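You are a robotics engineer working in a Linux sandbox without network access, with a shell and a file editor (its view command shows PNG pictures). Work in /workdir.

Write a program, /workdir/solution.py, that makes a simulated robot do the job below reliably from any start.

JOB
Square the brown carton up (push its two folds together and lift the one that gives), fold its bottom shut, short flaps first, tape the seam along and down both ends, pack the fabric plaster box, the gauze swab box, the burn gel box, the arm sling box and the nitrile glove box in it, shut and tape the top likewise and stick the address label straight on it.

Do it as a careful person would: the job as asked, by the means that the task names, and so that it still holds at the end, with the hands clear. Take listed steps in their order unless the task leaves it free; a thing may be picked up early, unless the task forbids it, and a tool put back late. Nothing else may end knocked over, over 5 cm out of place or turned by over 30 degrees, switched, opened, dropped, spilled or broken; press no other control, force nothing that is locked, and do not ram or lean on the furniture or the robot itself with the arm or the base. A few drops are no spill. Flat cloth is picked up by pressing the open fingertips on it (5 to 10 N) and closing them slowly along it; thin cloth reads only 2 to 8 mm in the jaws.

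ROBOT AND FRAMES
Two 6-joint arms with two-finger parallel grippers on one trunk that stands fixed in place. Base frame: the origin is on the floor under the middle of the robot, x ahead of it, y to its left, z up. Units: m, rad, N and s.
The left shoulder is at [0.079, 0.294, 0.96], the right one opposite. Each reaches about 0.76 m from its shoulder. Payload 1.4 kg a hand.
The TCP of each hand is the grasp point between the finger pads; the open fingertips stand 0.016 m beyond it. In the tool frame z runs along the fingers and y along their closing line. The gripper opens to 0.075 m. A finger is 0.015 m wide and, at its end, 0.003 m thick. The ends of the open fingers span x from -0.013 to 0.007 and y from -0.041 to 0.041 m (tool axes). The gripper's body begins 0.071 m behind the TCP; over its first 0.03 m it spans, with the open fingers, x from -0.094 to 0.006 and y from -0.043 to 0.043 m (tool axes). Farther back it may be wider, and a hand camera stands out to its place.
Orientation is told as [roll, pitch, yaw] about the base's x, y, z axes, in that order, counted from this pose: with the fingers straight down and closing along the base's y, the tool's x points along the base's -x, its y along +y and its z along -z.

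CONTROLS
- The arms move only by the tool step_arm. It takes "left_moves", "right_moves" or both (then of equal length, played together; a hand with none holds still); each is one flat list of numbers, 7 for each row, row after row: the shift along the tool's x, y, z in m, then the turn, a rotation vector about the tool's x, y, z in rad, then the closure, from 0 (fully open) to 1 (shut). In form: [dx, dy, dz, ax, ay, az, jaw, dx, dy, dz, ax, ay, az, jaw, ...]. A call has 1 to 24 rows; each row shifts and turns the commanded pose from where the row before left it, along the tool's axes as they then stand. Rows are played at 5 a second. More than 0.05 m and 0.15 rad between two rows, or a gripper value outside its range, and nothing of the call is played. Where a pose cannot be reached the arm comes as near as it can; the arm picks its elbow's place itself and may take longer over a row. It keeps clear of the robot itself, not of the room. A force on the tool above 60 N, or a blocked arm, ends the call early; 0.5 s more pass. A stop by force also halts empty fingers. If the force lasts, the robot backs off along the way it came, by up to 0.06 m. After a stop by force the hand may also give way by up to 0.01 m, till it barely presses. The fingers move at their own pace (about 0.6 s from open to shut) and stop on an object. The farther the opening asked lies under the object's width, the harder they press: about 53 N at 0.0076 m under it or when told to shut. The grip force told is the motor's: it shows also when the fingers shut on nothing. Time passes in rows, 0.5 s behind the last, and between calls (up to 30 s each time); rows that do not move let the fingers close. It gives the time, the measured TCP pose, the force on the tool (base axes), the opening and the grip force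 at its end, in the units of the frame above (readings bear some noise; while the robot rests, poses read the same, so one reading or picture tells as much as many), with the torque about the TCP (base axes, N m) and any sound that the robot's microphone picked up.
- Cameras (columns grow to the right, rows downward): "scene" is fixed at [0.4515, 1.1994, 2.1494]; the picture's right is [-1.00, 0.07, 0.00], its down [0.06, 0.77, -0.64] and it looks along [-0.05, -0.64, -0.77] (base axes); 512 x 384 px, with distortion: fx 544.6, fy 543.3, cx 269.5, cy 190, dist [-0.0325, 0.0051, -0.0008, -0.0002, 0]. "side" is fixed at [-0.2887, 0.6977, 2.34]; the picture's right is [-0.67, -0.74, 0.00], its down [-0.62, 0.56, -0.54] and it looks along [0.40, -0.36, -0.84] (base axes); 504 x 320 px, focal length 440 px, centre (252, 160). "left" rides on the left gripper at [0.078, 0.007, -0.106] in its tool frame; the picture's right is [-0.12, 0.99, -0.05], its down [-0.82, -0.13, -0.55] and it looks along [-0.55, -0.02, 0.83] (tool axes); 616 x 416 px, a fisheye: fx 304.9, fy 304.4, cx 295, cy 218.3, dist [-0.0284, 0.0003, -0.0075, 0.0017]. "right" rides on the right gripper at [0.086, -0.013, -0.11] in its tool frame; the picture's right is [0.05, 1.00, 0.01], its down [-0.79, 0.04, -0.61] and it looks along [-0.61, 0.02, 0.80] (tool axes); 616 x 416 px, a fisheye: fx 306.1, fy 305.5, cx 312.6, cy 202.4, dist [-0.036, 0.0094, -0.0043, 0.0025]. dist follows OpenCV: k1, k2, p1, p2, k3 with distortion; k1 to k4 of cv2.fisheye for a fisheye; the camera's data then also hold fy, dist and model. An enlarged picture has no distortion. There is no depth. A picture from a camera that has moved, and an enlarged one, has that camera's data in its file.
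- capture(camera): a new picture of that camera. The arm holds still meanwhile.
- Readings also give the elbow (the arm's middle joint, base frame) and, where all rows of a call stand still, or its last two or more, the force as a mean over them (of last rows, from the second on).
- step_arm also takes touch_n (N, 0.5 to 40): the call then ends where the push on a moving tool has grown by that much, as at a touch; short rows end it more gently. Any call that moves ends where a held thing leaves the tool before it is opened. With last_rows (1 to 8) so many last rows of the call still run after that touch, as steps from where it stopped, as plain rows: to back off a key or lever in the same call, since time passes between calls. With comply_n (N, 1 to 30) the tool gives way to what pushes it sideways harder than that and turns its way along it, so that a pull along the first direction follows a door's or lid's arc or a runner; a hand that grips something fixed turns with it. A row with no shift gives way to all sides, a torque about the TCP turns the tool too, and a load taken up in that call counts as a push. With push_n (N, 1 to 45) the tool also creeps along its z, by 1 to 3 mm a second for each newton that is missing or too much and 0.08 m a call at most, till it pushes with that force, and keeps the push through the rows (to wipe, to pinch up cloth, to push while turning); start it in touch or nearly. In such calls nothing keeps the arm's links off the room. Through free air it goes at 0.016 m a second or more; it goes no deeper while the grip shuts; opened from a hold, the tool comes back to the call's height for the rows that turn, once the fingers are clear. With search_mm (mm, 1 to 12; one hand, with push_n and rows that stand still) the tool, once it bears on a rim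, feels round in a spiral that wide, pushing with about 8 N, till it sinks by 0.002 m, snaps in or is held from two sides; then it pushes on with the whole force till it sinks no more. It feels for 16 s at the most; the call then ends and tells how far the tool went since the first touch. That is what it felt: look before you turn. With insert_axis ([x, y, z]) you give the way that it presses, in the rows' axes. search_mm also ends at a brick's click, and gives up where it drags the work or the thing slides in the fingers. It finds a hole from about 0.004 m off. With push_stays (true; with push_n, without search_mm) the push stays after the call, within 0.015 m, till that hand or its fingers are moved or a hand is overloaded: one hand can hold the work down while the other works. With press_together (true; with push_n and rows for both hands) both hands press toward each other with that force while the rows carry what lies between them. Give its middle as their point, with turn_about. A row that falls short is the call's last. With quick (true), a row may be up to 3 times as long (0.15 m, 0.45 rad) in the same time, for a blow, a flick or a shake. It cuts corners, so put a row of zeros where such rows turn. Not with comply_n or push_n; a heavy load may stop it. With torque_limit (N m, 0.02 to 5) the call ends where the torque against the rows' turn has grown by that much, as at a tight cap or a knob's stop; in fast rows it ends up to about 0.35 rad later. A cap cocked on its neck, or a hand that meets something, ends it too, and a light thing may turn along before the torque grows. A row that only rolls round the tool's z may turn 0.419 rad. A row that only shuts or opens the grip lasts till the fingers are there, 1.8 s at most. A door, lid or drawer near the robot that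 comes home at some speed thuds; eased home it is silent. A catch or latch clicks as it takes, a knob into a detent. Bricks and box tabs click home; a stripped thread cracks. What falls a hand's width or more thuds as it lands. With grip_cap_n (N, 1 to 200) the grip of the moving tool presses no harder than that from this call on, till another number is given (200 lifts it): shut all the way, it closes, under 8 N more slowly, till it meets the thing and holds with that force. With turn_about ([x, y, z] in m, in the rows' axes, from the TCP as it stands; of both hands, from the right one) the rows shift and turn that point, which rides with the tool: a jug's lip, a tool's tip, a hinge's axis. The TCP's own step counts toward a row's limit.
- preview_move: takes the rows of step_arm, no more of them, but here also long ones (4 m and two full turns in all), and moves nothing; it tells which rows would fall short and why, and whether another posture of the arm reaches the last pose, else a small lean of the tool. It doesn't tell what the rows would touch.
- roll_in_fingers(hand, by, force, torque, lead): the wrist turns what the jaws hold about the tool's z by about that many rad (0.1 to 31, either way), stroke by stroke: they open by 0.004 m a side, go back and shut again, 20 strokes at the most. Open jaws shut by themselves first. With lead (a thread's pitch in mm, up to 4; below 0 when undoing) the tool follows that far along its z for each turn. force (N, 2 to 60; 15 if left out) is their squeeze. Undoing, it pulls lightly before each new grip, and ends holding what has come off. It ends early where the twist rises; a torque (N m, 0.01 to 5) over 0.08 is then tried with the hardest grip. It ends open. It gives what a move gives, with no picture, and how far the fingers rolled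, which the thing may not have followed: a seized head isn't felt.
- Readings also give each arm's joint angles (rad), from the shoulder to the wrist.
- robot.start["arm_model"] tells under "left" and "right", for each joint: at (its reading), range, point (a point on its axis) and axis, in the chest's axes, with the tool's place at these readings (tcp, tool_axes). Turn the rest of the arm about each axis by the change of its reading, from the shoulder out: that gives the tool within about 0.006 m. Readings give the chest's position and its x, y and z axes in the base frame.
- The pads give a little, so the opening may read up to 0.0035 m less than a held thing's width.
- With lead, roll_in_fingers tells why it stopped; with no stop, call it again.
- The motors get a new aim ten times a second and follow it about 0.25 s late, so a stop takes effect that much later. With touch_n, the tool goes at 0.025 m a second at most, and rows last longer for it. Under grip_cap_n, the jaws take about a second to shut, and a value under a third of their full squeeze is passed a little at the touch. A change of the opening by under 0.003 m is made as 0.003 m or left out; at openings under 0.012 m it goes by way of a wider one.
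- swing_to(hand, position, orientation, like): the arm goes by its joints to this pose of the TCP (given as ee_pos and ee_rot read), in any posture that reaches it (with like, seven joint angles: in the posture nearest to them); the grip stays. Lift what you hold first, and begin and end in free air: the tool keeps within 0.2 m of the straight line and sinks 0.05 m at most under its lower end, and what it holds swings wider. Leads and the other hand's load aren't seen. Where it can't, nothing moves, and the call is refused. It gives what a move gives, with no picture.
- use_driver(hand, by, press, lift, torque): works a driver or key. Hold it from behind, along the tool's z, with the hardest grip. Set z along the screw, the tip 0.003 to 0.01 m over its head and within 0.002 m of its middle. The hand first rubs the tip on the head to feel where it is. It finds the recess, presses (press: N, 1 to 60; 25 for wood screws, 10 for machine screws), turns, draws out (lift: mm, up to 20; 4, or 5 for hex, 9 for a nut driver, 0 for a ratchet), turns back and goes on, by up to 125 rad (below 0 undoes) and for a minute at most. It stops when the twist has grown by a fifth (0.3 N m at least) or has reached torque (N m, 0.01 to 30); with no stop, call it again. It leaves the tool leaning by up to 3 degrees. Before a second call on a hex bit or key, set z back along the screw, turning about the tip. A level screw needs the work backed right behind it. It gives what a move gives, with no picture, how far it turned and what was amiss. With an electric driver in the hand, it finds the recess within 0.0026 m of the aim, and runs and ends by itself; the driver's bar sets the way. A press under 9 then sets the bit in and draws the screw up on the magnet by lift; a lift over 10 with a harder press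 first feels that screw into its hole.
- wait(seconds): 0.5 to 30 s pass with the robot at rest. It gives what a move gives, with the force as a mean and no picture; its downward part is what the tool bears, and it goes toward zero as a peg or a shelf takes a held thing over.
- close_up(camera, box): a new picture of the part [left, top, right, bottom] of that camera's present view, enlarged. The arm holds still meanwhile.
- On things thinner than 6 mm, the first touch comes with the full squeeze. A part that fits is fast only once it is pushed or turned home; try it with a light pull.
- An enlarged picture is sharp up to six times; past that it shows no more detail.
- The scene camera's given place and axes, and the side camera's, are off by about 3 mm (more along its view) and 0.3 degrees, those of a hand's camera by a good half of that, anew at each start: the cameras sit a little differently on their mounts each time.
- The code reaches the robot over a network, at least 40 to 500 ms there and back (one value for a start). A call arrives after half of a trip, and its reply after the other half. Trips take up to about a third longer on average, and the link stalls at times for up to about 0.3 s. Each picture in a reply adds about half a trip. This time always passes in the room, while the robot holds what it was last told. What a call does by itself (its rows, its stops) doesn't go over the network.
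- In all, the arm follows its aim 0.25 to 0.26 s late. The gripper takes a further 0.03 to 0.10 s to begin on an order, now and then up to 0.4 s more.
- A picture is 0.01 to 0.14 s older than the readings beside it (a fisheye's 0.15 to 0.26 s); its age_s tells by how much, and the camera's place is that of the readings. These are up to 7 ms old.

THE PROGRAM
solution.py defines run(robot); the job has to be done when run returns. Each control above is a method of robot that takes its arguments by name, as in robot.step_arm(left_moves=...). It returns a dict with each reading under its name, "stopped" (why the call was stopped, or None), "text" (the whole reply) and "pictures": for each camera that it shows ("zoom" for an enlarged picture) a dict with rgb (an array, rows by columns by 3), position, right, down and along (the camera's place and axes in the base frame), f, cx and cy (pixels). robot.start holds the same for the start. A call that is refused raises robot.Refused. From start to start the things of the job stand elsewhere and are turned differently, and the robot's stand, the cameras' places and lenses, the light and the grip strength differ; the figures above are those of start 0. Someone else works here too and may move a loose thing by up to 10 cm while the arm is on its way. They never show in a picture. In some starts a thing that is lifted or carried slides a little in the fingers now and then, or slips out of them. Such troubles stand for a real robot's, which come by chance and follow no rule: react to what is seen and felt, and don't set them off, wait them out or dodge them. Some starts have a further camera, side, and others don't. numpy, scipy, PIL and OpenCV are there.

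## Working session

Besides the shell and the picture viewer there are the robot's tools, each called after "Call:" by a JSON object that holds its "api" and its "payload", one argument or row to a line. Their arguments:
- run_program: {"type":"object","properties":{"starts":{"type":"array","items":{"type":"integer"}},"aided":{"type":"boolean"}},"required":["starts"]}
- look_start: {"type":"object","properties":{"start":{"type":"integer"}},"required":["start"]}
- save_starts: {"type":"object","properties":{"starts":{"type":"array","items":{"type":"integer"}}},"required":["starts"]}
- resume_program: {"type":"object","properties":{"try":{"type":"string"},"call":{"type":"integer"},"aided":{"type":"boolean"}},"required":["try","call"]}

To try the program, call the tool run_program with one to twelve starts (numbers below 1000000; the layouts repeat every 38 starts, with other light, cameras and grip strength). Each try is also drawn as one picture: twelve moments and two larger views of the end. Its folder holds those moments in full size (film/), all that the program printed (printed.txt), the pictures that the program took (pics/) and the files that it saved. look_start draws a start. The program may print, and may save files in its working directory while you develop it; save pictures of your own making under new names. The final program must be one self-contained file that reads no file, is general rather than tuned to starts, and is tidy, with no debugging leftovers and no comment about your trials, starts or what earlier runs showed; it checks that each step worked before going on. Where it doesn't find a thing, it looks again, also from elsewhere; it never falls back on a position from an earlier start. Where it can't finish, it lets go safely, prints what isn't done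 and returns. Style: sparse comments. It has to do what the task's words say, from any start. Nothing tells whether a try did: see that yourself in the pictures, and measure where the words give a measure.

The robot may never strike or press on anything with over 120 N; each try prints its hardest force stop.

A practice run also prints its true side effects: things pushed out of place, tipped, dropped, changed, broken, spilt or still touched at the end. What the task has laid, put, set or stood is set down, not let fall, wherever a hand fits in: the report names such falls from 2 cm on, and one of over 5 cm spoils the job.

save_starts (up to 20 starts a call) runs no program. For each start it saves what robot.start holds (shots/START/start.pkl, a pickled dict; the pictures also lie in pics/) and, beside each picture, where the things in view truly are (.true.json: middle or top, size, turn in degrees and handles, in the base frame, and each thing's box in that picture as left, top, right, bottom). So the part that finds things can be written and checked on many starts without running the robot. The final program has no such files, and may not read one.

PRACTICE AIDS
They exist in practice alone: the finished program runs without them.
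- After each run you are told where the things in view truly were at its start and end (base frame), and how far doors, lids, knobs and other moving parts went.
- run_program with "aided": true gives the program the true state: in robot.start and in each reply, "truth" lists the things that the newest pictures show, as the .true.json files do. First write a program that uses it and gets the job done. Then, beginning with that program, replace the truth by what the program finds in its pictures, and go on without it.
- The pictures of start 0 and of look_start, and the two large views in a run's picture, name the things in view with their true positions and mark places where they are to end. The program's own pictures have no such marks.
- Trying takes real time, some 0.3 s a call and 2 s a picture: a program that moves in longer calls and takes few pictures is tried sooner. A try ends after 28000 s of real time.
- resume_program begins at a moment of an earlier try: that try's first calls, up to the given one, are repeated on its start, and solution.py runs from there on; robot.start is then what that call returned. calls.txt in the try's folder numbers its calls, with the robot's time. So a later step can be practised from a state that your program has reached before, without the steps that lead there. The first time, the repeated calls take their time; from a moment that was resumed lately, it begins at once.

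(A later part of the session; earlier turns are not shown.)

```bash
cd /workdir && cat src/45_things.py src/47_bench.py
```

```text
# ---------------------------------------------------------------- the things

CARD = 0.003
LENGTH, WIDTH, FLAP = 0.22, 0.15, 0.076
HALF, HALF_WIDTH = 0.1135, 0.0785
LONG_PIVOT, SHORT_PIVOT = 0.0505, 0.047
WALLS = ("front", "right", "back", "left")
BOTTOM, TOP = -1, 1
FLAPS = list(product(WALLS, (BOTTOM, TOP)))
FLAT = np.pi / 2

BROWN = Colour((0.15, -0.24), (0.33, -0.52), 0.05)
WHITE = Colour((-0.01, -0.02), (0.04, -0.07), 0.05, 5.0)
RED = Colour((0.45, -0.07), (1.15, -0.15), 0.12)


def nudged(T, x):
    """Shifted by x[:3] and turned about z, y and x by as much as follows."""
    return pose(T[:3, 3] + x[:3], exp(np.r_[x[3:6], 0, 0][2::-1]) @ T[:3, :3])


def doubt(place, shear=0.02, bottom=0.03, top=0.03):
    """How far a carton may be from where it is thought to be, and its flaps from their angles."""
    return vec(place, place, 0.001, 7 * place, shear, *[bottom, top] * 4)


def lowest(thing):
    return min(block.corners[:, 2].min() for block in thing.blocks())


def resting(thing, T, height):
    thing = replace(thing, T=T)
    return replace(thing, T=shifted(T, (height - lowest(thing)) * Z))


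@dataclass
class Thing:
    """A rigid thing: the parts that have its colour, its other parts with clear edges, and the rest of its bulk."""
    name: str
    colour: Colour
    coloured: list
    plain: list = ()
    bulk: list = ()
    T: np.ndarray = field(default_factory=pose)
    mass: float = 0.0
    spread = vec(0.006, 0.006, 0.0007, 0.08)

    def _placed(self, parts):
        return [replace(part, T=self.T @ part.T) for part in parts]

    def painted(self):
        return self._placed(self.coloured)

    def shape(self):
        return self._placed([*self.coloured, *self.plain])

    def blocks(self):
        return self.shape() + self._placed(self.bulk)

    def varied(self, x):
        return replace(self, T=nudged(self.T, x))

    @property
    def size(self):
        return self.coloured[0].size


class Box(Thing):
    opening, squeeze, half_turn = OPEN_WIDTH, 5.0, np.pi / 2

    def holds(self):
        """Tool poses across the box's width, in its frame, and how much each is disliked."""
        along, tilt = np.array(list(product((0, 0.14, 0.28, -0.22), np.arange(-8, 4) * 0.15))).T
        holds = pose(along[:, None] * self.size * X + (self.size[2] / 2 - 0.003) * Z, turn(Y, tilt) @ DOWN)
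        return np.vstack([holds, pose(axes=turn(Z, np.pi)) @ holds]), np.tile(2 * np.abs(along) + np.sin(tilt) ** 2, 2)

    def balls(self):
        radius = self.size[2] / 2
        x, y, _ = np.maximum(self.size / 2 - 0.8 * radius, 0)
        return np.vstack([string((-x, side, 0), (x, side, 0), radius, 3) for side in (-y, y)])

    def varied(self, x):
        return replace(self, T=nudged(self.T, x[:6]), coloured=[Block(pose(), self.size * (1 + np.sum(x[6:])))])


class Gun(Thing):
    """The tape gun lies on its side: x runs to its nose, z up from the middle of the roll."""
    opening, squeeze, half_turn = 0.06, 200, np.pi

    def holds(self):
        """Those with the tool's x to the nose are fit for taping."""
        tilt, flip = np.array(list(product((0.2, 0.35, 0.05, -0.15, 0.55, 0.75, -0.35), (1, -1)))).T
        return pose((-0.05, -0.017, -0.004), [aim(-Z + np.tan(t) * X, f * X) for t, f in zip(tilt, flip)]), 4 * (tilt - 0.2) ** 2

    def balls(self):
        return np.vstack([string((-0.14, -0.017, 0), (-0.04, -0.017, 0), 0.017, 5), string((0.1, -0.04, 0), (0.125, -0.045, 0), 0.033, 2),
                          [(*(ROLL + 0.026 * turn(Z, k * np.pi / 4) @ X), 0.033) for k in range(8)]])


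class Label(Thing):
    """x runs from the free end to the end that rests on the feeder."""
    opening, squeeze, half_turn = 0.04, 200, np.pi / 2

    def holds(self):
        bearing, flip = np.array(list(product(np.arange(-0.9, 0.91, 0.15), (1, -1)))).T
        return pose((-0.045, 0, 0), [aim(turn(Z, b) @ X, f * turn(Z, b) @ Y) for b, f in zip(bearing, flip)]), 3 * bearing ** 2

    def balls(self):
        return np.vstack([string((-0.02, y, 0), (0.04, y, -0.025), 0.01, 3) for y in (-0.024, 0.024)])


@dataclass
class Carton:
    """x runs from the left wall to the right one, y to the front wall, z to the top; shear is 90 degrees when square."""
    T: np.ndarray
    shear: float = np.pi / 2
    folds: dict = field(default_factory=dict)
    name, colour, half_turn, spread = "carton", BROWN, np.pi / 2, doubt(0.006)

    def wall(self, name):
        """A frame in the wall's middle with y outward and z to the top, and the wall's length."""
        slant = WIDTH * vec(np.cos(self.shear), -np.sin(self.shear), 0)
        corners = vec(-LENGTH / 2, WIDTH / 2, 0) + np.array([0 * X, LENGTH * X, LENGTH * X + slant, slant, 0 * X])
        a, b = corners[WALLS.index(name):][:2]
        return self.T @ pose((a + b) / 2, aim(Z, b - a)) @ pose((0, 0.002, 0)), norm(b - a)

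    def flap(self, name, end, fold=None):
        """A frame in the middle of the flap's crease with y out of its outer face and z to its free edge."""
        T, length = self.wall(name)
        fold = self.folds.get((name, end), 0) if fold is None else fold
        pivot = LONG_PIVOT if length > 0.2 else SHORT_PIVOT
        return T @ pose((0, 0, end * pivot), np.diag([end, 1, end]) @ turn(X, fold)), length - 0.006

    def folds_at(self):
        """The middles of the two edges along which the carton was laid flat."""
        return at(self.T, [(-LENGTH / 2, WIDTH / 2, 0),
                           (LENGTH / 2 + WIDTH * np.cos(self.shear), WIDTH * (0.5 - np.sin(self.shear)), 0)])

    def folded(self, end, **folds):
        return replace(self, folds={**self.folds, **{(name, end): fold for name, fold in folds.items()}})

    def panels(self):
        out = {}
        for name in WALLS:
            T, length = self.wall(name)
            out[name] = Block(T, vec(length, CARD, 2 * (LONG_PIVOT if length > 0.2 else SHORT_PIVOT)))
            for end in (BOTTOM, TOP):
                T, length = self.flap(name, end)
                out[name, end] = Block(T @ pose((0, 0, FLAP / 2)), vec(length, CARD, FLAP))
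        return out

    def blocks(self, *touched, slack=0.012):
        return [replace(block, slack=slack * (key in touched)) for key, block in self.panels().items()]

    shape = painted = blocks

    def varied(self, x):
        folds = {flap: self.folds.get(flap, 0) + change for flap, change in zip(FLAPS, x[5:])}
        return Carton(nudged(self.T, x[:4]), self.shear + np.sum(x[4:5]), {**self.folds, **folds})

    def gauged(self, flap, views, hiders):
        """With a flap at the angle where the pictures show its outline best, however far that is from where it should be."""
        folds, expected = rad(np.arange(-45, 106, 2)), self.folds.get(flap, 0)
        frames, length = self.flap(*flap, folds)
        outline = np.vstack([string((-0.44, 0, 1), (0.44, 0, 1), 0, 7), *(string((x, 0, 0.3), (x, 0, 0.9), 0, 7) for x in (-0.5, 0.5))])
        face = np.array(list(product(np.linspace(-0.42, 0.42, 5), [0], (0.3, 0.6, 0.88), [0])))
        outline, face = (placed(frames, part * (length, 0, FLAP, 0))[..., :3] for part in (outline, face))
        outline = np.dstack([outline, frames[:, :3, np.repeat((0, 2, 2), 7)].mT])
        rest = [panel for key, panel in self.panels().items() if key != flap]
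        panels = [Block(T @ pose(FLAP / 2 * Z), vec(length, CARD, FLAP)) for T in frames]
        score = -3 * np.minimum(np.abs(folds - expected) / 0.3, 1)
        for view in views:
            eye, others = view.T[:3, 3], edges_of(rest)
            others = others[view.sees(others[:, :3], rest + hiders)]
            alone = view.sees(face, hiders) & ~np.any([panel.hides(eye, 2 * face - eye) for panel in rest], axis=0)
            score += ((BROWN.likeness(view.tones_at(view.pixels(face))) ** 0.5 - 0.45) * alone).sum(axis=1)
            score += ((shown(view, outline) - 0.6) * view.sees(outline[..., :3], rest + hiders)).sum(axis=1)
            if len(others):
                score -= np.array([panel.hides(eye, others[:, :3]) for panel in panels]) @ (shown(view, others) - 0.6) / 2
        best = folds[score.argmax()]
        return self if abs(best - expected) < 0.1 else replace(self, folds={**self.folds, flap: best})


BOXES = [Box(name, colour, [Block(pose(), vec(*size))]) for name, colour, size in (
    ("nitrile glove box", Colour((0.13, 0.28), (0.32, 0.7)), (0.077, 0.046, 0.031)),
    ("arm sling box", Colour((-0.45, 0), (-1.1, 0)), (0.077, 0.05, 0.029)),
    ("burn gel box", RED, (0.091, 0.033, 0.029)),
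    ("fabric plaster box", Colour((0.27, -0.36), (0.6, -0.9)), (0.082, 0.048, 0.025)),
    ("gauze swab box", WHITE, (0.067, 0.052, 0.036)))]

ROLL, ROLLER, ROLLER_RADIUS = vec(0.0355, 0.01, 0), vec(0.1415, -0.049, 0), 0.012
GUN = Gun("tape gun", RED, [Block(pose((-0.0875, -0.017, 0.001)), vec(0.127, 0.021, 0.029)), Drum(pose(ROLL), vec(0.072, 0.072, 0.048))],
          [Drum(pose(ROLL), vec(0.107, 0.107, 0.048)), Drum(pose(ROLLER - 0.002 * Z), vec(0.023, 0.023, 0.052))],
          [Block(pose((0.11, -0.039, -0.002)), vec(0.08, 0.044, 0.054))], mass=0.48)
LABEL = Label("address label", WHITE, [Block(pose(), vec(0.096, 0.064, 0))])
FEEDER = Label("label feeder", WHITE, LABEL.coloured, [Block(pose((0.039, 0, -0.038)), vec(0.106, 0.118, 0.073))])
LEAFLET = Thing("leaflet", WHITE, [Block(pose(axes=turn(Y, 0.532)) @ pose((0, 0, 0.1505)), vec(0.002, 0.42, 0.301))], (),
                [Block(pose((0.105, 0, 0.01)), vec(0.18, 0.4, 0.02))])
TABLE = Thing("table", WHITE, [Block(pose(), vec(0.541, 1.096, 0))])


# ---------------------------------------------------------------- finding the things

IN_HAND = vec(0.004, 0.004, 0.004, 0.04, 0.04, 0.04)


def corners_of(parts, margin=0.0):
    return np.vstack([replace(part, size=part.size + 2 * margin).corners for part in parts])


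class Bench:
    """What is known of the table and the things on it."""

    def __init__(self, rig, views, points):
        self.rig, self.things, self.walls, self.zones, self.packed, self.taped = rig, {}, [], [], {}, set()
        self.area = Block(pose((0.6, 0, 0.8)), vec(1.0, 1.9, 0.8))
        self.table = np.percentile(points[np.all(np.abs(points - (0.45, 0, 0.75)) < (0.3, 0.6, 0.15), axis=1), 2], 25) - 0.015
        flat = Carton(pose(axes=aim(X, -Y)), rad(2))
        flat = self.discover(views, replace(flat, T=shifted(flat.T, -flat.folds_at().mean(axis=0))), 0.9, (0.006, 0.006, 0.006, 0.02))
        self.table = lowest(flat)

        chart = Chart(views, self.area, self.table, TRUNK, 0.02)
        tints = chart.tones[(chart.weights > 0.02) & (norm(chart.points - flat.T[:3, 3]) < 0.3), 1:]
        tint = np.median(tints[tints[:, 1] - tints[:, 0] > 0.12], axis=0)
        self.discover(views, replace(TABLE, colour=Colour(0.85 * tint, 1.3 * tint, 0.04)), 0.6, (0.01, 0.01, 0.001, 0.02))
        self.set_table(self.things.pop(TABLE.name))

        self.discover(views, LEAFLET, 0.8, (0.015, 0.015, 0.001, 0.04))
        self.discover(views, FEEDER, 1.2, (0.006, 0.006, 0.002, 0.08))
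        self.discover(views, GUN, np.pi, (0.006, 0.006, 0.002, 0.05))
        for box in BOXES:
            self.discover(views, box, np.pi / 2, (0.005, 0.005, 0.002, 0.1, 0, 0, 0.03))

    def set_table(self, top):
        """The table stands in a corner, with walls behind it and at its right end."""
        self.area = Block(top.T, top.size + 0.8 * Z)
        self.top = Block(pose((*top.T[:2, 3], self.table - 0.05), top.T[:3, :3]), top.size + 0.1 * Z)
        self.walls = [Block(top.T @ pose(side * (top.size / 2 + 0.05)), 3 - 2.9 * np.abs(side)) for side in (X, -Y)]
        choose_parking(self.rig, self.walls)

    @property
    def carton(self):
        return self.things[Carton.name]

    @property
    def gun(self):
        return self.things[GUN.name]

    @property
    def boxes(self):
        return [thing for thing in self.things.values() if isinstance(thing, Box)]

    def note(self, thing):
        self.things[thing.name] = thing
        return thing

    def others(self, *things):
        left_out = [thing.name for thing in (*things, *(hand.thing for hand in self.rig.hands)) if thing]
        return [block for name, thing in self.things.items() if name not in left_out for block in thing.blocks()]

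    def room(self, *things):
        """All obstacles but the given things and those in the hands, the table first."""
        return [self.top, *self.walls, *self.others(*things)]

    def kept_free(self, thing):
        return [zone for user, zone in self.zones if user != thing.name]

    def margin(self, points):
        """How far points are inside the table's edges."""
        return (self.top.size / 2 - np.abs(at(inv(self.top.T), points[..., :3])))[..., :2].min(axis=-1)

    def places(self, yaws, step=0.025):
        """Level frames all over the part of the table that is within reach."""
        spots = np.array(list(product(np.arange(0.22, 0.7, step), np.arange(-0.75, 0.75, step), [self.table])))
        return pose(spots[self.margin(spots) > 0.03, None], turn(Z, yaws)).reshape(-1, 4, 4)

    def fitted(self, views, thing, spread, trust=0.0):
        """The thing as the pictures show it, and how sure that is: 1 is enough. With trust, edges can make up for colour."""
        hiders = self.others(thing) + TRUNK
        found, support = fit(views, thing, np.asarray(spread), hiders)
        share = found.colour.share(views, found.painted(), hiders)
        if DEBUG: DEBUG(self, views, thing, found, support, share)
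        return found, support / 0.27 * np.clip(share / 0.35, trust, 1)

    def likeliest(self, views, guesses, spread, trust=0.0):
        return max((self.fitted(views, guess, spread, trust) for guess in guesses), key=lambda pair: pair[1])

    def candidates(self, views, thing, most_yaw):
        """Where on the table the thing may be, as it now stands but turned by up to so much."""
        thing = resting(thing, pose(axes=thing.T[:3, :3]), self.table)
        corners = corners_of(thing.painted())
        radius, low, high = norm(corners[:, :2]).max(), corners[:, 2].min(), corners[:, 2].max()
        cell = 0.005 if radius < 0.18 else 0.01
        levels = np.linspace(low, high, 3) if high - low > 0.07 else [min(part.corners[:, 2].max() for part in thing.painted())]
        charts = [Chart(views, self.area, level, self.others(thing) + TRUNK, cell) for level in levels]
        for T in search(charts, thing.colour, thing.painted(), np.arange(-most_yaw, most_yaw, 1.5 * cell / radius)):
            yield replace(thing, T=T @ thing.T)

    def discover(self, views, thing, most_yaw, spread):
        """Find a thing for the first time."""
        for side in (1, -1, 0):
            found, sure = self.likeliest(views, self.candidates(views, thing, most_yaw), spread)
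            if sure >= 1:
                return self.note(found)
            if side and LEAFLET.name in self.things:
                views += self.peek(replace(found, T=pose(at(self.area.T, (0, 0.35 * side, 0.03)))))
        raise Failed("the %s is not to be found" % thing.name)

    def pictures(self, guesses, margin):
        """Enlarged pictures of a thing from the cameras that have the best view of it."""
        points, hiders = edges_of(guesses[0].shape())[:, :3], self.others(guesses[0]) + TRUNK
        corners = np.vstack([corners_of(guess.shape(), margin) for guess in guesses])
        shares = {name: self.rig.camera(name).sees(points, hiders).mean() for name in (*self.rig.fixed, "left", "right")}
        views, total = [], 0.0
        for name in sorted(shares, key=lambda name: -shares[name] - 0.3 * (name in self.rig.fixed)):
            if shares[name] > 0.25 and total < 1.2:
                views.append(self.rig.look(name, corners))
                total += shares[name]
        return [view for view in views if view]

    def peek(self, thing):
        """Bring an empty hand's camera to where it has a new view of a thing. Returns the whole picture in a list."""
        middle, points, room = thing.T[:3, 3], edges_of(thing.shape())[::3, :3], self.room()
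        eyes = middle + np.array([turn(Z, bearing) @ vec(-out, 0, up) for bearing, (out, up)
                                  in product(np.arange(-1.8, 1.81, 0.45), ((0.1, 0.3), (0.22, 0.28), (0.33, 0.26)))])
        cameras = np.array([pose(eye, aim(middle - eye, Z) @ turn(Z, np.arange(12) * np.pi / 6) @ turn(X, -0.3)) for eye in eyes])
        hidden = [np.any([hider.hides(eye, points) for hider in self.others(thing)], axis=0).mean() for eye in eyes]
        plans = []
        for hand in self.rig.hands:
            T = cameras @ inv(hand.mount)
            cost = unease(hand, T, room + TRUNK + [self.rig.other(hand).obstacle()], OPEN_WIDTH, 0.05)
            cost += (20 * vec(*hidden) + 8 * (norm(eyes - hand.lens.T[:3, 3]) < 0.12))[:, None] + 100 * hand.busy
            plans.append((cost.min(), hand, T.reshape(-1, 4, 4)[cost.argmin()]))
        cost, hand, T = min(plans, key=lambda plan: plan[0])
        if cost >= 100:
            return []
        travel(self.rig, hand, T, room)
        self.rig.grip(hand, OPEN_WIDTH)
        return [self.rig.look(hand.name)]

    def glance(self, *guesses, spread=None):
        """Look at a thing where it should be, without moving. Returns it as it is, or None."""
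        spread = guesses[0].spread if spread is None else spread
        views = self.pictures(guesses, 0.01 + 2 * spread[0])
        found, sure = self.likeliest(views, guesses, spread, 0.5)
        if spread[0] > 0.008:
            found, sure = self.fitted(views, found, 0.5 * spread, 0.5)
        return found if sure >= 1 else None

    def seek(self, *guesses, spread=None):
        """Search the table for a thing, if need be from other places."""
        spread = guesses[0].spread if spread is None else spread
        for attempt in range(4):
            if attempt:
                self.peek(guesses[0])
            near = Block(pose(guesses[0].T[:3, 3]), vec(0.45, 0.45 + 0.3 * attempt, 0.1)).corners
            views = [self.rig.look(name, near) for name in self.rig.fixed] + [self.rig.look(hand.name) for hand in self.rig.hands]
            views = [view for view in views if view]
            candidates = [candidate for guess in guesses for candidate in self.candidates(views, guess, guess.half_turn)]
            best, sure = self.likeliest(views, [guesses[0], *candidates], spread)
            found = sure > 0.7 and self.glance(best, spread=spread)
            if found:
                return self.note(found)
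        raise Failed("the %s is not to be found" % guesses[0].name)

    def find(self, *guesses, spread=None):
        return self.note(self.glance(*guesses, spread=spread) or self.seek(*guesses, spread=spread))

    def confirm(self, thing):
        """Find a thing again just before it is touched."""
        found = self.find(thing)
        if np.any(vec(*apart(found.T, thing.T)) > (0.015, 0.15)):
            raise Moved("the %s is no longer where it was" % thing.name)
        return found

    def gauge(self, flaps):
        """Measure the angles of some of the carton's flaps."""
        views = self.pictures([self.carton, replace(self.carton, folds={})], 0.015)
        for flap in flaps:
            self.note(self.carton.gauged(flap, views, self.others(Carton) + TRUNK))
        return [self.carton.folds.get(flap, 0.0) for flap in flaps]

    def see_held(self, hand):
        """Check how a thing sits in the fingers."""
        if hand.gap < 0.5 * hand.thing.size[1]:
            raise Failed("the %s has slipped out of the fingers" % hand.thing.name)
        found = self.glance(replace(hand.thing, T=hand.T @ inv(hand.hold)), spread=IN_HAND)
        if found:
            hand.hold = inv(found.T) @ hand.T

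    def review(self):
        """Look whether the loose things are still where they were."""
        views = [self.rig.look(name) for name in (*self.rig.fixed, "left", "right")]
        for thing in (self.gun, *self.boxes):
            hiders, points = self.others(thing) + TRUNK, edges_of(thing.painted())[:, :3]
            clear = [view for view in views if view.sees(points, hiders).mean() > 0.7]
            if clear and thing.colour.share(clear, thing.painted(), hiders) < 0.2:
                self.find(thing)
```

```bash
cd /workdir && cat src/50_handling.py src/55_square.py src/85_layout.py
```

```text
# ---------------------------------------------------------------- taking and laying

HANDY = 14.0


def least(costs):
    return np.unravel_index(costs.argmin(), costs.shape)


def grasp_costs(rig, thing, places, room, gap=None):
    """Costs by place, hand and hold. The first obstacle is what the thing rests on."""
    holds, dislike = thing.holds()
    obstacles = room and eased(room[:1], 0.01) + room[1:] + TRUNK
    return np.stack([unease(hand, places[..., None, :, :] @ holds, obstacles, gap or thing.opening) + dislike
                     for hand in rig.hands], axis=-2)


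def find_place(rig, bench, thing, first, then, room, shunned=()):
    """Where to lay a thing, given what each grasp costs before and after. Returns the place, the grasp and the cost."""
    places = bench.places(np.arange(-thing.half_turn, thing.half_turn, np.pi / 12)) @ pose((thing.T[2, 3] - bench.table) * Z)
    balls = placed(places, thing.balls())
    clear = clearance(balls, room[1:], 0.04)
    cost = 4 * (1 - clear / 0.04) ** 2 + 3 * norm((places - thing.T)[:, :3, 3]) + 3 * (bench.margin(balls).min(axis=1) < 0.03)
    cost += sum(2.0 * (clearance(balls, other.blocks()) < 0.02) for other in shunned)
    fit_ones = (clear > 0.012) & (bench.margin(places[:, :3, 3]) > 0.04) & (bench.margin(balls).min(axis=1) > -0.01)
    places, cost = feasible(places[fit_ones], 100 * ~fit_ones.any(), "lay down the " + thing.name), cost[fit_ones]
    for obstacles, most, chance in (([], 300, 3), (room, 1, 0)):
        grasps = grasp_costs(rig, thing, places, obstacles)
        total = cost + (grasps + first).min(axis=(1, 2)) + (grasps + then).min(axis=(1, 2))
        keep = np.argsort(total + chance * np.random.default_rng(0).random(len(total)))[:most]
        places, cost = places[keep], cost[keep]
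    return places[0], least(grasps[keep[0]] + first), total.min()


def take(rig, bench, thing, grasp):
    hand, hold = rig.hands[grasp[0]], thing.holds()[0][grasp[1]]
    make_way(rig, rig.other(hand), bench.room())
    hover(rig, hand, thing.T @ hold, bench.room(), thing.opening)
    thing = bench.confirm(thing)
    reach(rig, hand, thing.T @ hold, bench.room(), thing.opening)
    if abs(rig.grip(hand, 0, thing.squeeze) + 0.001 - thing.size[1]) > 0.006:
        raise Failed("the %s was not gripped" % thing.name)
    hand.carry(thing, hold)
    rig.go(hand, shifted(hand.goal.T, 0.015 * Z), speed=0.04)
    withdraw(rig, hand, bench.room(), way=Z)
    if thing.mass:
        rig.go(hand, shifted(hand.goal.T, 0.015 * Z), speed=0.05, rest=2)
        hand.load = (np.clip(hand.weigh(hand.load[1]), 0.6 * thing.mass, 1.5 * thing.mass), hand.load[1])
    return hand


def lay(rig, bench, hand, place):
    thing, room = replace(hand.thing, T=place), bench.room()
    hover(rig, hand, place @ hand.hold, room, way=Z)
    bench.see_held(hand)
    reach(rig, hand, shifted(place, 0.003 * Z) @ hand.hold, room, way=Z)
    down = place @ hand.hold
    rig.go(hand, down, speed=0.02)
    hand.carry()
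    rig.go(hand, down, rest=2)
    rig.grip(hand, min(hand.gap + (0.03 if thing.mass else 0.009), OPEN_WIDTH))
    bench.note(thing)
    withdraw(rig, hand, bench.room(), way=Z)


def shove(rig, bench, thing, spot, step, down, lean):
    """Set shut fingertips on a spot, pressing down with a force, and take the thing a step along the table."""
    moved, room = replace(thing, T=shifted(thing.T, step)), bench.room(thing)
    stations = [(touching(place, clinging(lean)), eased(room[:1] + state.blocks(), 0.008) + room[1:] + TRUNK)
                for place, state in ((spot, thing), (spot + step, moved))]
    way, cost, hand = min(((*best_way(hand, stations, 0, steady=20), hand) for hand in rig.hands), key=lambda plan: plan[1])
    start, end = feasible(way, cost, "reach the " + thing.name)
    make_way(rig, rig.other(hand), bench.room())
    reach(rig, hand, shifted(start, 0.025 * Z), bench.room(), 0, way=Z)
    bench.confirm(thing)
    rig.go(hand, start, Aim(start, 0, -down * Z), Aim(end, 0, down * (unit(step) / 2 - Z)), shifted(end, 0.004 * Z), speed=0.04)
    bench.note(moved)
    withdraw(rig, hand, bench.room(), way=Z)
    return bench.seek(moved)


def draw_nearer(rig, bench, box):
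    """Press on a box's nearer end and slide it towards the shoulder; it swings round behind the fingertips."""
    shoulder = min((hand.base for hand in rig.hands), key=lambda base: norm(base - box.T[:3, 3]))
    spot = min(at(box.T, box.size * [(0.25, 0, 0.5), (-0.25, 0, 0.5)]), key=lambda point: norm(point - shoulder))
    steps = turn(Z, vec(0, 0.4, -0.4, 0.8, -0.8)) @ unit((shoulder - spot) * (1, 1, 0)) * vec(0.1, 0.07, 0.04)[:, None, None]
    steps = steps.reshape(-1, 3)
    swept = np.concatenate([placed(shifted(box.T, share * steps), box.balls()) for share in (0.5, 1)], axis=1)
    return shove(rig, bench, box, spot, steps[clearance(swept, bench.others(box), 0.025).argmax()], 4, 1.15)


def bring_within_reach(rig, bench):
    for _ in range(3):
        for box in bench.boxes:
            if grasp_costs(rig, box, box.T, [bench.top]).min() > 100:
                passes(draw_nearer, rig, bench, box)


def put_aside(rig, bench, thing, then):
    """Lay a thing on a free place that suits the next grasp, or at least bring it within reach."""
    first = grasp_costs(rig, thing, thing.T, bench.room(thing))
    if first.min() > 100 and isinstance(thing, Box):
        return draw_nearer(rig, bench, thing)
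    place, grasp, cost = find_place(rig, bench, thing, first, then, bench.room(thing) + bench.kept_free(thing))
    lay(rig, bench, take(rig, bench, thing, feasible(grasp, cost, "move the " + thing.name)), place)


def fetch(rig, bench, thing, then):
    """Take a thing with a grasp that costs little afterwards, laying it down in between if need be. Returns the grasp."""
    for limit in (HANDY, 100, 100, 100):
        thing = bench.things[thing.name]
        total = grasp_costs(rig, thing, thing.T, bench.room(thing)) + then
        if total.min() < min(limit + then.min(), 100):
            take(rig, bench, thing, least(total))
            return least(total)
        put_aside(rig, bench, thing, then)
    raise Failed("the %s cannot be taken as needed" % thing.name)


def bring(rig, bench, thing, places, costs):
    """Bring a thing to one of the places, whose costs are given by place, hand and hold."""
    hand, hold = fetch(rig, bench, thing, feasible(costs.min(axis=0), costs.min(), "lay down the " + thing.name))
    lay(rig, bench, rig.hands[hand], places[costs[:, hand, hold].argmin()])


def put_down(rig, bench, hand):
    """Lay what a hand holds on the nearest free place where it can be taken again."""
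    thing = hand.thing
    first = np.full((2, len(thing.holds()[0])), 1e4)
    first[rig.hands.index(hand), norm((thing.holds()[0] - hand.hold).reshape(-1, 16)).argmin()] = 0
    place, _, cost = find_place(rig, bench, thing, first, 0, bench.room() + bench.kept_free(thing))
    lay(rig, bench, hand, place if cost < 100 else thing.T)


def stand_clear(rig, bench):
    passes(make_way, rig, rig.right, bench.room())
    for hand in rig.hands:
        make_way(rig, hand, bench.room())


def let_go(rig, bench):
    """Take both hands off the work and park them, empty."""
    def loosen(hand):
        if hand.thing and hand.gap < 0.5 * hand.thing.size[1]:
            bench.note(replace(hand.thing, T=shifted(hand.thing.T, (hand.T - hand.thing.T)[:3, 3] * (1, 1, 0))))
            hand.carry()
        if not hand.thing and hand.busy:
            rig.grip(hand, min(hand.gap + 0.03, OPEN_WIDTH))
        withdraw(rig, hand, bench.room() + [rig.other(hand).obstacle()], way=Z if hand.thing else 0.3 * Z - hand.T[:3, 2])

    def park(hand):
        if hand.thing:
            put_down(rig, bench, hand)
        make_way(rig, hand, bench.room())

    passes(rig.move, {hand: [hand.T] for hand in rig.hands}, 0.04, but=Failed)
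    for _ in range(3):
        hands = sorted(rig.hands, key=lambda hand: hand.thing is not None)
        if all([passes(step, hand, but=Failed) for step, hand in product((loosen, park), hands)]):
            return


# ---------------------------------------------------------------- squaring the carton

CREASE = 0.35
TIP_THICKNESS = 0.0032


def corner_first(push, side):
    """Tool axes that lead with the front corner of one fingertip."""
    x, y, z = (ANY_AXES.mT @ push).T * vec(1, side, 1)[:, None]
    return ANY_AXES[(x > 0.15) & (y > 0.15) & (z - 0.14 * y > 0.1)]


def tip_corner(hand, gap):
    return vec(0.007, -hand.side * (gap / 2 + TIP_THICKNESS), 0.016)


def opening_stages(carton):
    """The lying carton as it slides to the right and opens, to a little past square."""
    shears = [carton.shear] + [shear for shear in rad([32, 60, 85, 108]) if shear > carton.shear + 0.2]
    slides = 0.075 * (np.cos(carton.shear) - np.maximum(np.cos(shears), 0))
    return [replace(carton, T=carton.T @ pose(slide * X), shear=shear) for slide, shear in zip(slides, shears)]


def fold_way(hand, stages, room):
    """Poses that keep a fingertip's corner in a fold. At first the other finger rests on the table and sets its height."""
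    k, side = (1 - hand.side) // 2, -hand.side
    height = stages[0].folds_at()[k, 2] - stages[0].folds_at()[0, 2] + 0.0035
    height *= height < 0.025
    gap = max(height / 0.45 - 2 * TIP_THICKNESS, 0)
    stations = []
    for stage in stages:
        fold, opposite = stage.folds_at()[[k, 1 - k]]
        axes = corner_first(unit((opposite - fold) * (1, 1, k)), side)
        if stage is stages[0] and height:
            rise = side * axes[:, 2, 1]
            axes = axes[(rise > 0.3 + 0.2 * (1 - k)) & (rise < 0.6) & (axes[:, 2, 0] < -0.05)]
        stations.append((touching(fold, axes, tip_corner(hand, gap)), eased(room[:1] + stage.blocks(), 0.004) + room[1:] + TRUNK))
    way, cost = best_way(hand, stations, gap, room=0.008)
    return way, k * max(height / (side * way[0][2, 1] + 1e-9) - 2 * TIP_THICKNESS, 0), cost


def push_folds(rig, bench, force, most):
    """Push the folds together, lifting the right one, and bend the carton on to the given shear, since it springs back."""
    left, right = rig.hands
    room, stages = bench.room(Carton), opening_stages(bench.carton)
    along, axes, corners = bench.carton.T[:3, 0], {}, {}

    def aims(n, push, off=0.0, down=0.0, lift=0.0):
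        folds = stages[n].folds_at()
        return {hand: [Aim(touching(fold - off * hand.side * along + lift * Z, axes[hand][n], corners[hand]), None,
                           push * hand.side * unit(folds[1] - folds[0]) - down * (fold[2] < bench.table + 0.025) * Z, corners[hand])]
                for hand, fold in zip(rig.hands, folds) if hand in axes}

    for hand in rig.hands:
        way, gap, cost = fold_way(hand, stages, room)
        axes[hand] = [T[:3, :3] for T in feasible(way, cost, "push the carton's folds")]
        corners[hand] = tip_corner(hand, rig.grip(hand, gap))
        reach(rig, hand, aims(0, 0, 0.008, lift=0.03)[hand][0].T, bench.room(), way=Z)
    stages = opening_stages(bench.confirm(bench.carton))
    rig.move(aims(0, 0, 0.008, lift=0.008), speed=0.05)
    for hand in rig.hands:
        rig.settle(hand, 0.002)
    rig.move(aims(0, 0, 0.008, 4), speed=0.03)
    for n, stage in enumerate(stages):
        lever = LENGTH * WIDTH * np.sin(stage.shear) / norm(np.subtract(*stage.folds_at()))
        push = force if stage.shear < rad(40) else CREASE / lever
        if n == 0:
            rig.move(aims(0, 0.4 * push, 0, 3), speed=0.02)
        rig.move(aims(n, push, lift=0.003 * (n > 0)), speed=0.06 if n else 0.02)

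    last = stages[-1]
    hinge, fold = at(last.T, (LENGTH / 2, WIDTH / 2, 0)), at(right.goal.T, corners[right])

    def bent(shear, down):
        place = hinge + turn(last.T[:3, 2], last.shear - shear) @ (fold - hinge)
        return Aim(touching(place, axes[right][-1], corners[right]), None, -down * (Z + 0.2 * along), corners[right])

    bench.note(replace(last, shear=rad(88)))
    rig.go(right, bent(rad(115), 5), speed=0.04)
    rig.go(left, left.goal.T)
    withdraw(rig, left, room + replace(last, shear=rad(135)).blocks(), way=0.3 * Z - along)
    rig.go(right, bent(rad(125), 4), bent(most, 5), speed=0.04, rest=12)
    rig.go(right, bent(rad(120), 1.5), bent(rad(105), 1), bent(rad(90), 0), speed=0.04)
    withdraw(rig, right, bench.room(), way=Z + along)
    stand_clear(rig, bench)
    bench.find(bench.carton, *stages[-3::-1], spread=doubt(0.012, 0.12))


def shift_flat(rig, bench, goal):
    """Push the flat carton to the right and away from the robot, as far as it lies short of a place."""
    for axis in (0, 2):
        way, (first, second) = bench.carton.T[:3, axis], bench.carton.folds_at()
        lacking = (goal - bench.carton.T[:3, 3]) @ way
        if lacking > 0.015:
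            spot = (first if axis == 0 else (first + second) / 2 - (LONG_PIVOT + FLAP) * way) - 0.012 * way
            overhangs = bench.margin(spot) < 0.01
            shove(rig, bench, bench.carton, vec(*spot[:2], bench.table + 0.004 * overhangs), (lacking + 0.008) * way, 2 * (not overhangs), 0.5)


def square(rig, bench):
    force, most = 14.0, rad(136)
    for _ in range(4):
        push_folds(rig, bench, force, most)
        if bench.carton.shear > rad(82):
            return
        if bench.carton.shear > rad(68):
            most = min(most + 1.2 * (FLAT - bench.carton.shear), rad(155))
        else:
            force += 3
    raise Failed("the carton does not stay square")


# ---------------------------------------------------------------- sharing out the table

def crowded(grounds, zone, things):
    """For each level frame, how many of the things lie in a zone that is built over it."""
    return sum(clearance(placed(inv(grounds) @ thing.T, thing.balls()), [zone]) < 0.004 for thing in things)


class Layout:
    """Where the carton is to stand for each piece of work, and where the gun lies meanwhile."""

    def __init__(self, rig, bench):
        self.rig, self.bench, self.home = rig, bench, None
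        self.fixed = bench.room(Carton, GUN, *BOXES)
        self.folding, self.taping = {}, {}
        bench.zones = []
        for end in (BOTTOM, TOP):
            mouth = Mouth(standing(Carton(pose()).folded(BOTTOM, **dict.fromkeys(WALLS, FLAT * (end == TOP))), pose(), end))
            self.taping[end] = self.place_taping(Mouth(mouth.folded(FLAT, FLAT, FLAT)))
            self.folding[end] = self.place_folding(mouth, self.taping[end])
        self.squaring = self.place_squaring()
        self.keep_squaring_free()
        self.rest = self.place_gun()

    def place(self, balls, liking, check, reach):
        zone = Block(pose(), 2 * vec(HALF_WIDTH + 0.025, HALF + reach, 0.06))
        middle = self.bench.carton.folds_at().mean(axis=0)
        ground = choose_ground(self.bench, balls, self.fixed, lambda grounds: liking(grounds) + 8 * np.abs(grounds[:, 1, 3] - middle[1])
                               + crowded(grounds, zone, self.bench.boxes), check, "work on the carton")
        self.bench.zones.append((Carton.name, replace(zone, T=ground)))
        return ground

    def place_taping(self, mouth, most=3.5):
        left, right = self.rig.hands
        stations = gun_stations(mouth)

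        def liking(grounds):
            T = grounds[:, None] @ stations @ GUN.holds()[0][0]
            holding = unease(left, grounds @ touching(mouth.place(0.03, 0.01, 0.05), flap_holding_axes(mouth)), [], None)
            on_gun = crowded(grounds, Block(pose(), 2 * vec(HALF_WIDTH, HALF, 0.1)), [self.bench.gun]) * (mouth.end == TOP)
            yaw_lacks = rad(55) + 2 * (grounds[:, 1, 3] + 0.05) - np.arcsin(grounds[:, 1, 0])
            return (unease(right, T, [], None).max(axis=1) + unease(right, T[:, 5], TRUNK, 0.02, 0.03) + 2 * holding
                    + 3 * on_gun + 8 * np.maximum(yaw_lacks, 0) + 100 * (yaw_lacks > 0.45))

        def check(ground):
            check_taping(self.rig, Mouth(mouth.moved_to(ground)), self.fixed, most)
            return ground

        balls = np.vstack([carton_balls(mouth.carton), *placed(stations[[0, 5]], GUN.balls())])
        try:
            return self.place(balls, liking, check, 0.08 if mouth.end == TOP else 0.025)
        except NoRoom:
            return self.place_taping(feasible(mouth, 10 * most, "tape the carton"), 2 * most)

    def place_folding(self, mouth, taping):
        errors = np.array([nudged(pose(), error) for error in ((0, 0, 0, 0), (0.012, 0.012, 0, -0.1), (0.012, -0.012, 0, 0.1))])

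        def liking(grounds):
            holding = unease(self.rig.right, grounds[:, None] @ errors @ over_short_flaps(mouth, 0.02), [], None)
            return holding[:, 0] + np.minimum(holding[:, 1:], 4).sum(axis=1) + 15 * effort(grounds, taping)

        def check(ground):
            hold = check_flaps(self.rig, Mouth(mouth.moved_to(ground)), self.fixed)
            drag = between(ground, taping, (0.5, 1)) @ inv(ground) @ hold
            return feasible(ground, unease(self.rig.left, drag, self.fixed + TRUNK, CARD).max(), "draw the carton along")

        return self.place(carton_balls(mouth.carton), liking, check, 0.035)

    def place_squaring(self):
        """The flat carton, shifted as little as will let it be squared and stood up."""
        flat = self.bench.carton
        for along, away in sorted(product((0, 0.03, 0.06, 0.09), (0, 0.03, 0.05)), key=sum):
            carton = replace(flat, T=flat.T @ pose((along, 0, away)))
            stages = opening_stages(replace(carton, T=carton.T @ pose((-0.004, 0, -0.006))))
            lying = replace(stages[-1], shear=FLAT)
            if (all(fold_way(hand, stages, self.fixed)[2] < 100 for hand in self.rig.hands)
                    and passes(rolling_way, self.rig, lying, standing(lying, self.folding[BOTTOM], BOTTOM), self.fixed)):
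                return carton
        return flat

    def keep_squaring_free(self):
        stages = opening_stages(self.squaring)
        zones = eased(self.bench.carton.blocks() + self.squaring.blocks(), -0.01)
        for hand in self.rig.hands:
            plans = [fold_way(hand, stages, room) for room in (self.bench.room(Carton, GUN), self.fixed)]
            way, gap, _ = plans[0] if plans[0][-1] < plans[1][-1] + 1.5 else plans[1]
            balls = np.vstack(placed(np.array(way), tool_balls(gap)))
            zones.append(Cluster(balls[balls[:, 2] - balls[:, 3] < self.bench.table + 0.065] + (0, 0, 0, 0.008)))
        self.bench.zones += [("squaring", zone) for zone in zones]

    def place_gun(self):
        rig, bench, gun = self.rig, self.bench, self.bench.gun
        loose = [box for box in bench.boxes if grasp_costs(rig, box, box.T, bench.room(box)).min() < 100]
        first = grasp_costs(rig, gun, gun.T, bench.room(GUN, Carton))
        then = np.full(first.shape, 25.0)
        then[1, 0] = 0
        place, _, cost = find_place(rig, bench, gun, first, then, bench.room(GUN, *loose) + bench.kept_free(gun), loose)
        feasible(None, cost, "turn the tape gun round")
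        bench.zones += [(GUN.name, block) for block in eased(replace(gun, T=place).blocks(), -0.012)]
        bench.zones.append((GUN.name, Block(place @ pose((-0.05, -0.017, 0)), vec(0.08, 0.11, 0.05))))
        return place

    def make_room(self):
        """Move the boxes that are in the way, as far as they can be moved now."""
        rig, bench = self.rig, self.bench
        mouth = Mouth(standing(Carton(pose()).folded(BOTTOM, **dict.fromkeys(WALLS, FLAT)), self.folding[TOP], TOP))
        for _, name in product(range(2), [box.name for box in bench.boxes]):
            box = bench.things[name]
            if clearance(placed(box.T[None], box.balls()), bench.kept_free(box))[0] < 0.004:
                then = np.min([packing_costs(rig, box, mouth, slot, [])[1].min(axis=0) for slot in QUARTERS], axis=0)
                passes(put_aside, rig, bench, box, np.minimum(then, then.min() + 5))

    def ready_gun(self):
        """Lay the gun out of the way, turned so that it can be taken for taping."""
        rig, bench = self.rig, self.bench
        costs = grasp_costs(rig, GUN, self.rest, bench.room(GUN))
        hand = rig.hands[fetch(rig, bench, GUN, feasible(costs, costs.min(), "lay down the tape gun"))[0]]
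        if self.home is None:
            self.home = hand.thing.T
        lay(rig, bench, hand, self.rest)

    def return_gun(self):
        rig, bench = self.rig, self.bench
        offs = np.array(list(product((0, -0.014, 0.014), (0, -0.014, 0.014), (0,), (0, -0.2, 0.2))))
        places = np.array([nudged(self.home, off) for off in offs])
        bench.zones = []
        for _ in range(3):
            costs = grasp_costs(rig, GUN, places, bench.room(GUN)) + norm(offs * (100, 100, 0, 7))[:, None, None]
            costs[clearance(placed(places, GUN.balls()), bench.others(GUN)) < 0.008] = 1e4
            if costs.min() < 100:
                return bring(rig, bench, GUN, places, costs)
            start = Mouth(bench.find(bench.carton)).ground()
            home = eased(replace(GUN, T=self.home).blocks(), -0.01) + [Block(self.home @ pose(-0.1 * X), vec(0.2, 0.13, 0.2))]
            slide(rig, bench, lambda grounds: 25 * effort(grounds, start), home)
        raise Failed("the tape gun's place is not free")
```

```bash
cd /workdir && cat src/90_run.py dev/main.py dev/sol dev/build.sh dev/ed.py dev/py
```

```text
# ---------------------------------------------------------------- the job

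def steps_of(rig, bench, layout):
    """The job's steps, each with its words."""
    def square_up():
        if bench.carton.shear < rad(10):
            shift_flat(rig, bench, layout.squaring.T[:3, 3])
        square(rig, bench)
        bench.zones = [(user, zone) for user, zone in bench.zones if user != "squaring"]

    def shutting(end, word):
        return [("fold the %s's short flaps" % word, lambda: (stand(rig, bench, layout.folding[end], end), fold_short_flaps(rig, bench))),
                ("fold the %s's long flaps" % word, lambda: fold_long_flaps(rig, bench, layout.taping[end])),
                ("tape the " + word, lambda: tape_seam(rig, bench))]

    return [("make room", layout.make_room), ("lay the tape gun ready", layout.ready_gun), ("make room", layout.make_room),
            ("square the carton", square_up), ("make room", layout.make_room),
            ("stand the carton up", lambda: stand(rig, bench, layout.folding[BOTTOM], BOTTOM)), *shutting(BOTTOM, "bottom"),
            ("make room", layout.make_room), ("turn the carton over", lambda: stand(rig, bench, layout.folding[TOP], TOP)),
            *[("pack the boxes", lambda: pack_one(rig, bench))] * len(BOXES), *shutting(TOP, "top"),
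            ("stick the label on", lambda: stick_label(rig, bench)), ("press the label down", lambda: press_label(rig, bench)),
            ("put the tape gun back", layout.return_gun), ("take the hands away", lambda: stand_clear(rig, bench))]


def persist(rig, bench, step):
    """Do a step; after a mishap let go, look at the table again and try anew."""
    mishaps = 0
    while True:
        try:
            if mishaps:
                bench.find(bench.carton, spread=doubt(0.014, 0.1, 0.1, 0.1))
                bench.review()
            return step()
        except Failed as trouble:
            mishaps += 0.5 if isinstance(trouble, Moved) else 1
            print("trouble:", trouble)
            let_go(rig, bench)
            if mishaps >= 3:
                raise


def run(robot):
    rig, undone = Rig(robot), ["the whole job"]
    try:
        bench = Bench(rig, *survey(rig))
        persist(rig, bench, lambda: bring_within_reach(rig, bench))
        steps = steps_of(rig, bench, Layout(rig, bench))
        undone = [words for words, _ in steps]
        for _, step in steps:
            persist(rig, bench, step)
            undone.pop(0)
        print("The job is done.")
    except (Failed, robot.Refused) as trouble:
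        print("Stopped, because %s. Not done: %s." % (trouble, ", ".join(dict.fromkeys(undone))))
from lib import *
import lib
TN={'tape gun':'red tape gun','label feeder':'address label'}
LAST=[]
lib.DEBUG=lambda w,views,thing,found,support,share: LAST.append((views,thing,found,support,share))
def err(a,c):
    d=mm((a.T-c.T)[:3,3]); r=np.degrees(log(a.T[:3,:3]@c.T[:3,:3].T)).round().astype(int)
    return '%d,%d,%d/%d'%(*d,r[2])+('(%d,%d)'%tuple(r[:2]) if np.abs(r[:2]).max()>1 else '')
_glance=Bench.glance
def glance(s,*guesses,spread=None):
    b=s.rig; b.fresh=[]; KEEP[0]=1; LAST.clear(); t0=time.process_time()
    r=_glance(s,*guesses,spread=spread); KEEP[0]=0
    views,_,f,sup,sh=next((x for x in LAST if x[2] is r),LAST[-1]); txt=''
    if isinstance(f,Carton):
        txt=folds(f)
        if sum(n.endswith('flap') for n in set(b.fresh))>=2:
            c=true_carton(b,False); txt+=' ERR '+err(f,c)+' sh%d '%np.degrees(c.shear)+' '.join('%s%s=%d'%(n[0],'bt'[e>0],np.degrees(a)) for (n,e),a in c.folds.items() if abs(a-f.folds.get((n,e),0))>.09 and any(n in x and ('top' if e>0 else 'bottom') in x for x in b.fresh))
    elif TN.get(f.name,f.name) in b.fresh:
        t=b.T[TN.get(f.name,f.name)]; txt='ERR %s/%d tilt%s'%(mm(f.T[:3,3]-t['centre']),np.degrees(wrap(yaw_of(f.T[:,0])-rad(t['yaw']),FLAT)),t.get('tilt'))
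    say(b.n,'SEE' if r else 'MISS',f.name[:7],callers().replace('find:','').split('<',1)[-1] if 'find:' in callers()[:5] else callers().rsplit('<',1)[0],''.join(v.name[:2] for v in views),'%d/%d'%(sup*100,sh*100),'d',err(f,guesses[0]),txt)
    os.makedirs('fit',exist_ok=True)
    if views: grid([overlay(v,f.shape(),360,s.others(f)) for v in views],4,'fit/%d.jpg'%b.n); pickle.dump(([lean(v) for v in views],guesses,spread,s.others(f),f),open('fit/%d.pkl'%b.n,'wb'))
    return r
_gauge=Bench.gauge
def gauge(s,fl):
    b=s.rig; b.fresh=[]; KEEP[0]=1; r=_gauge(s,fl); KEEP[0]=0
    say(b.n,'GAUGE',callers().split('<')[0],*['%s%s=%d(%s)'%(n[0],'bt'[e>0],np.degrees(a),*[round(t['now']) for k,t in b.T.items() if k.startswith(n) and k.endswith('flap') and ('top' in k)==(e>0)] or '?') for (n,e),a in zip(fl,r)]); return r
Bench.gauge=gauge
def lean(v):
    import copy; v=copy.copy(v); v.__dict__.pop('tones',None); return v
Bench.glance=glance
_let=lib.let_go
def let_go(b,w):
    e=sys.exception(); say(b.n,'TROUBLE',e,where(e)); print(' ',b.n,where(e)[:70]); b.snap(w.carton.T[:3,3],.35); _let(b,w)
lib.let_go=let_go
_roll=Strip.roll
def roll(s,*a): n=s.rig.n; ok=_roll(s,*a); say(s.rig.n,'roll',a[0],ok,s.rig.n-n,'calls off',mm(s.off)); return ok
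Strip.roll=roll
def main(robot,resume=None,upto=99):
    t0=time.time(); words='survey'; k0=0
    try:
        if resume: k0=resume[1]; b,w,lay=load(robot,resume[0],str(k0))
        else:
            b=Rig(robot); views,P=survey(b); b.save('cal'); pickle.dump(([lean(v) for v in views],P),open('views.pkl','wb')); w=Bench(b,views,P); del views; LAST.clear()
        if k0==0: persist(b,w,lambda:bring_within_reach(b,w)); lay=Layout(b,w)
        say('layout',*[gs(T) for T in (lay.folding[-1],lay.taping[-1],lay.folding[1],lay.taping[1],lay.rest)])
        for k,(words,step) in list(enumerate(steps_of(b,w,lay)))[k0:]:
            b.save(str(k),w,lay); say('== %d %s call %d t=%d real %d cpu %d'%(k,words,b.n,b.t,time.time()-t0,time.process_time()),*NOTES); NOTES.clear()
            if k>=upto: break
            persist(b,w,step)
        import resource; print('DONE',b.n,'calls',round(time.time()-t0),'s',resource.getrusage(0).ru_maxrss>>10,'MB')
    except Failed as e: print('FAILED',words,b.n,e,where(e)); say('FAILED',e,where(e),tried(),*NOTES)
#!/bin/sh
# usage: sol ['resume=("082",5),upto=9']
printf 'import os,sys\nfor k in ("OMP_NUM_THREADS","OPENBLAS_NUM_THREADS"): os.environ[k]="1"\nsys.path.insert(0,"/workdir/dev")\nfrom main import *\ndef run(robot): main(robot,%s)\n' "$1" > /workdir/solution.py
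#!/bin/sh
cd /workdir; cat src/[0-9]*.py | grep -v 'if DEBUG' > solution.py; python3 -m py_compile solution.py; wc solution.py
def sub(f,*pairs):
    import glob
    f=f if '/' in f else glob.glob('/workdir/src/'+f+'*')[0]; s=open(f).read()
    for a,b in zip(pairs[::2],pairs[1::2]):
        if '...' in a and s.count(a)==0:
            p,q=a.split('.....'); assert s.count(p)==1,(f,p,s.count(p)); i=s.index(p); j=s.index(q,i+len(p))+len(q); s=s[:i]+b+s[j:]
        else:
            assert s.count(a)==1,(f,a,s.count(a)); s=s.replace(a,b)
    open(f,'w').write(s)
#!/bin/sh
```

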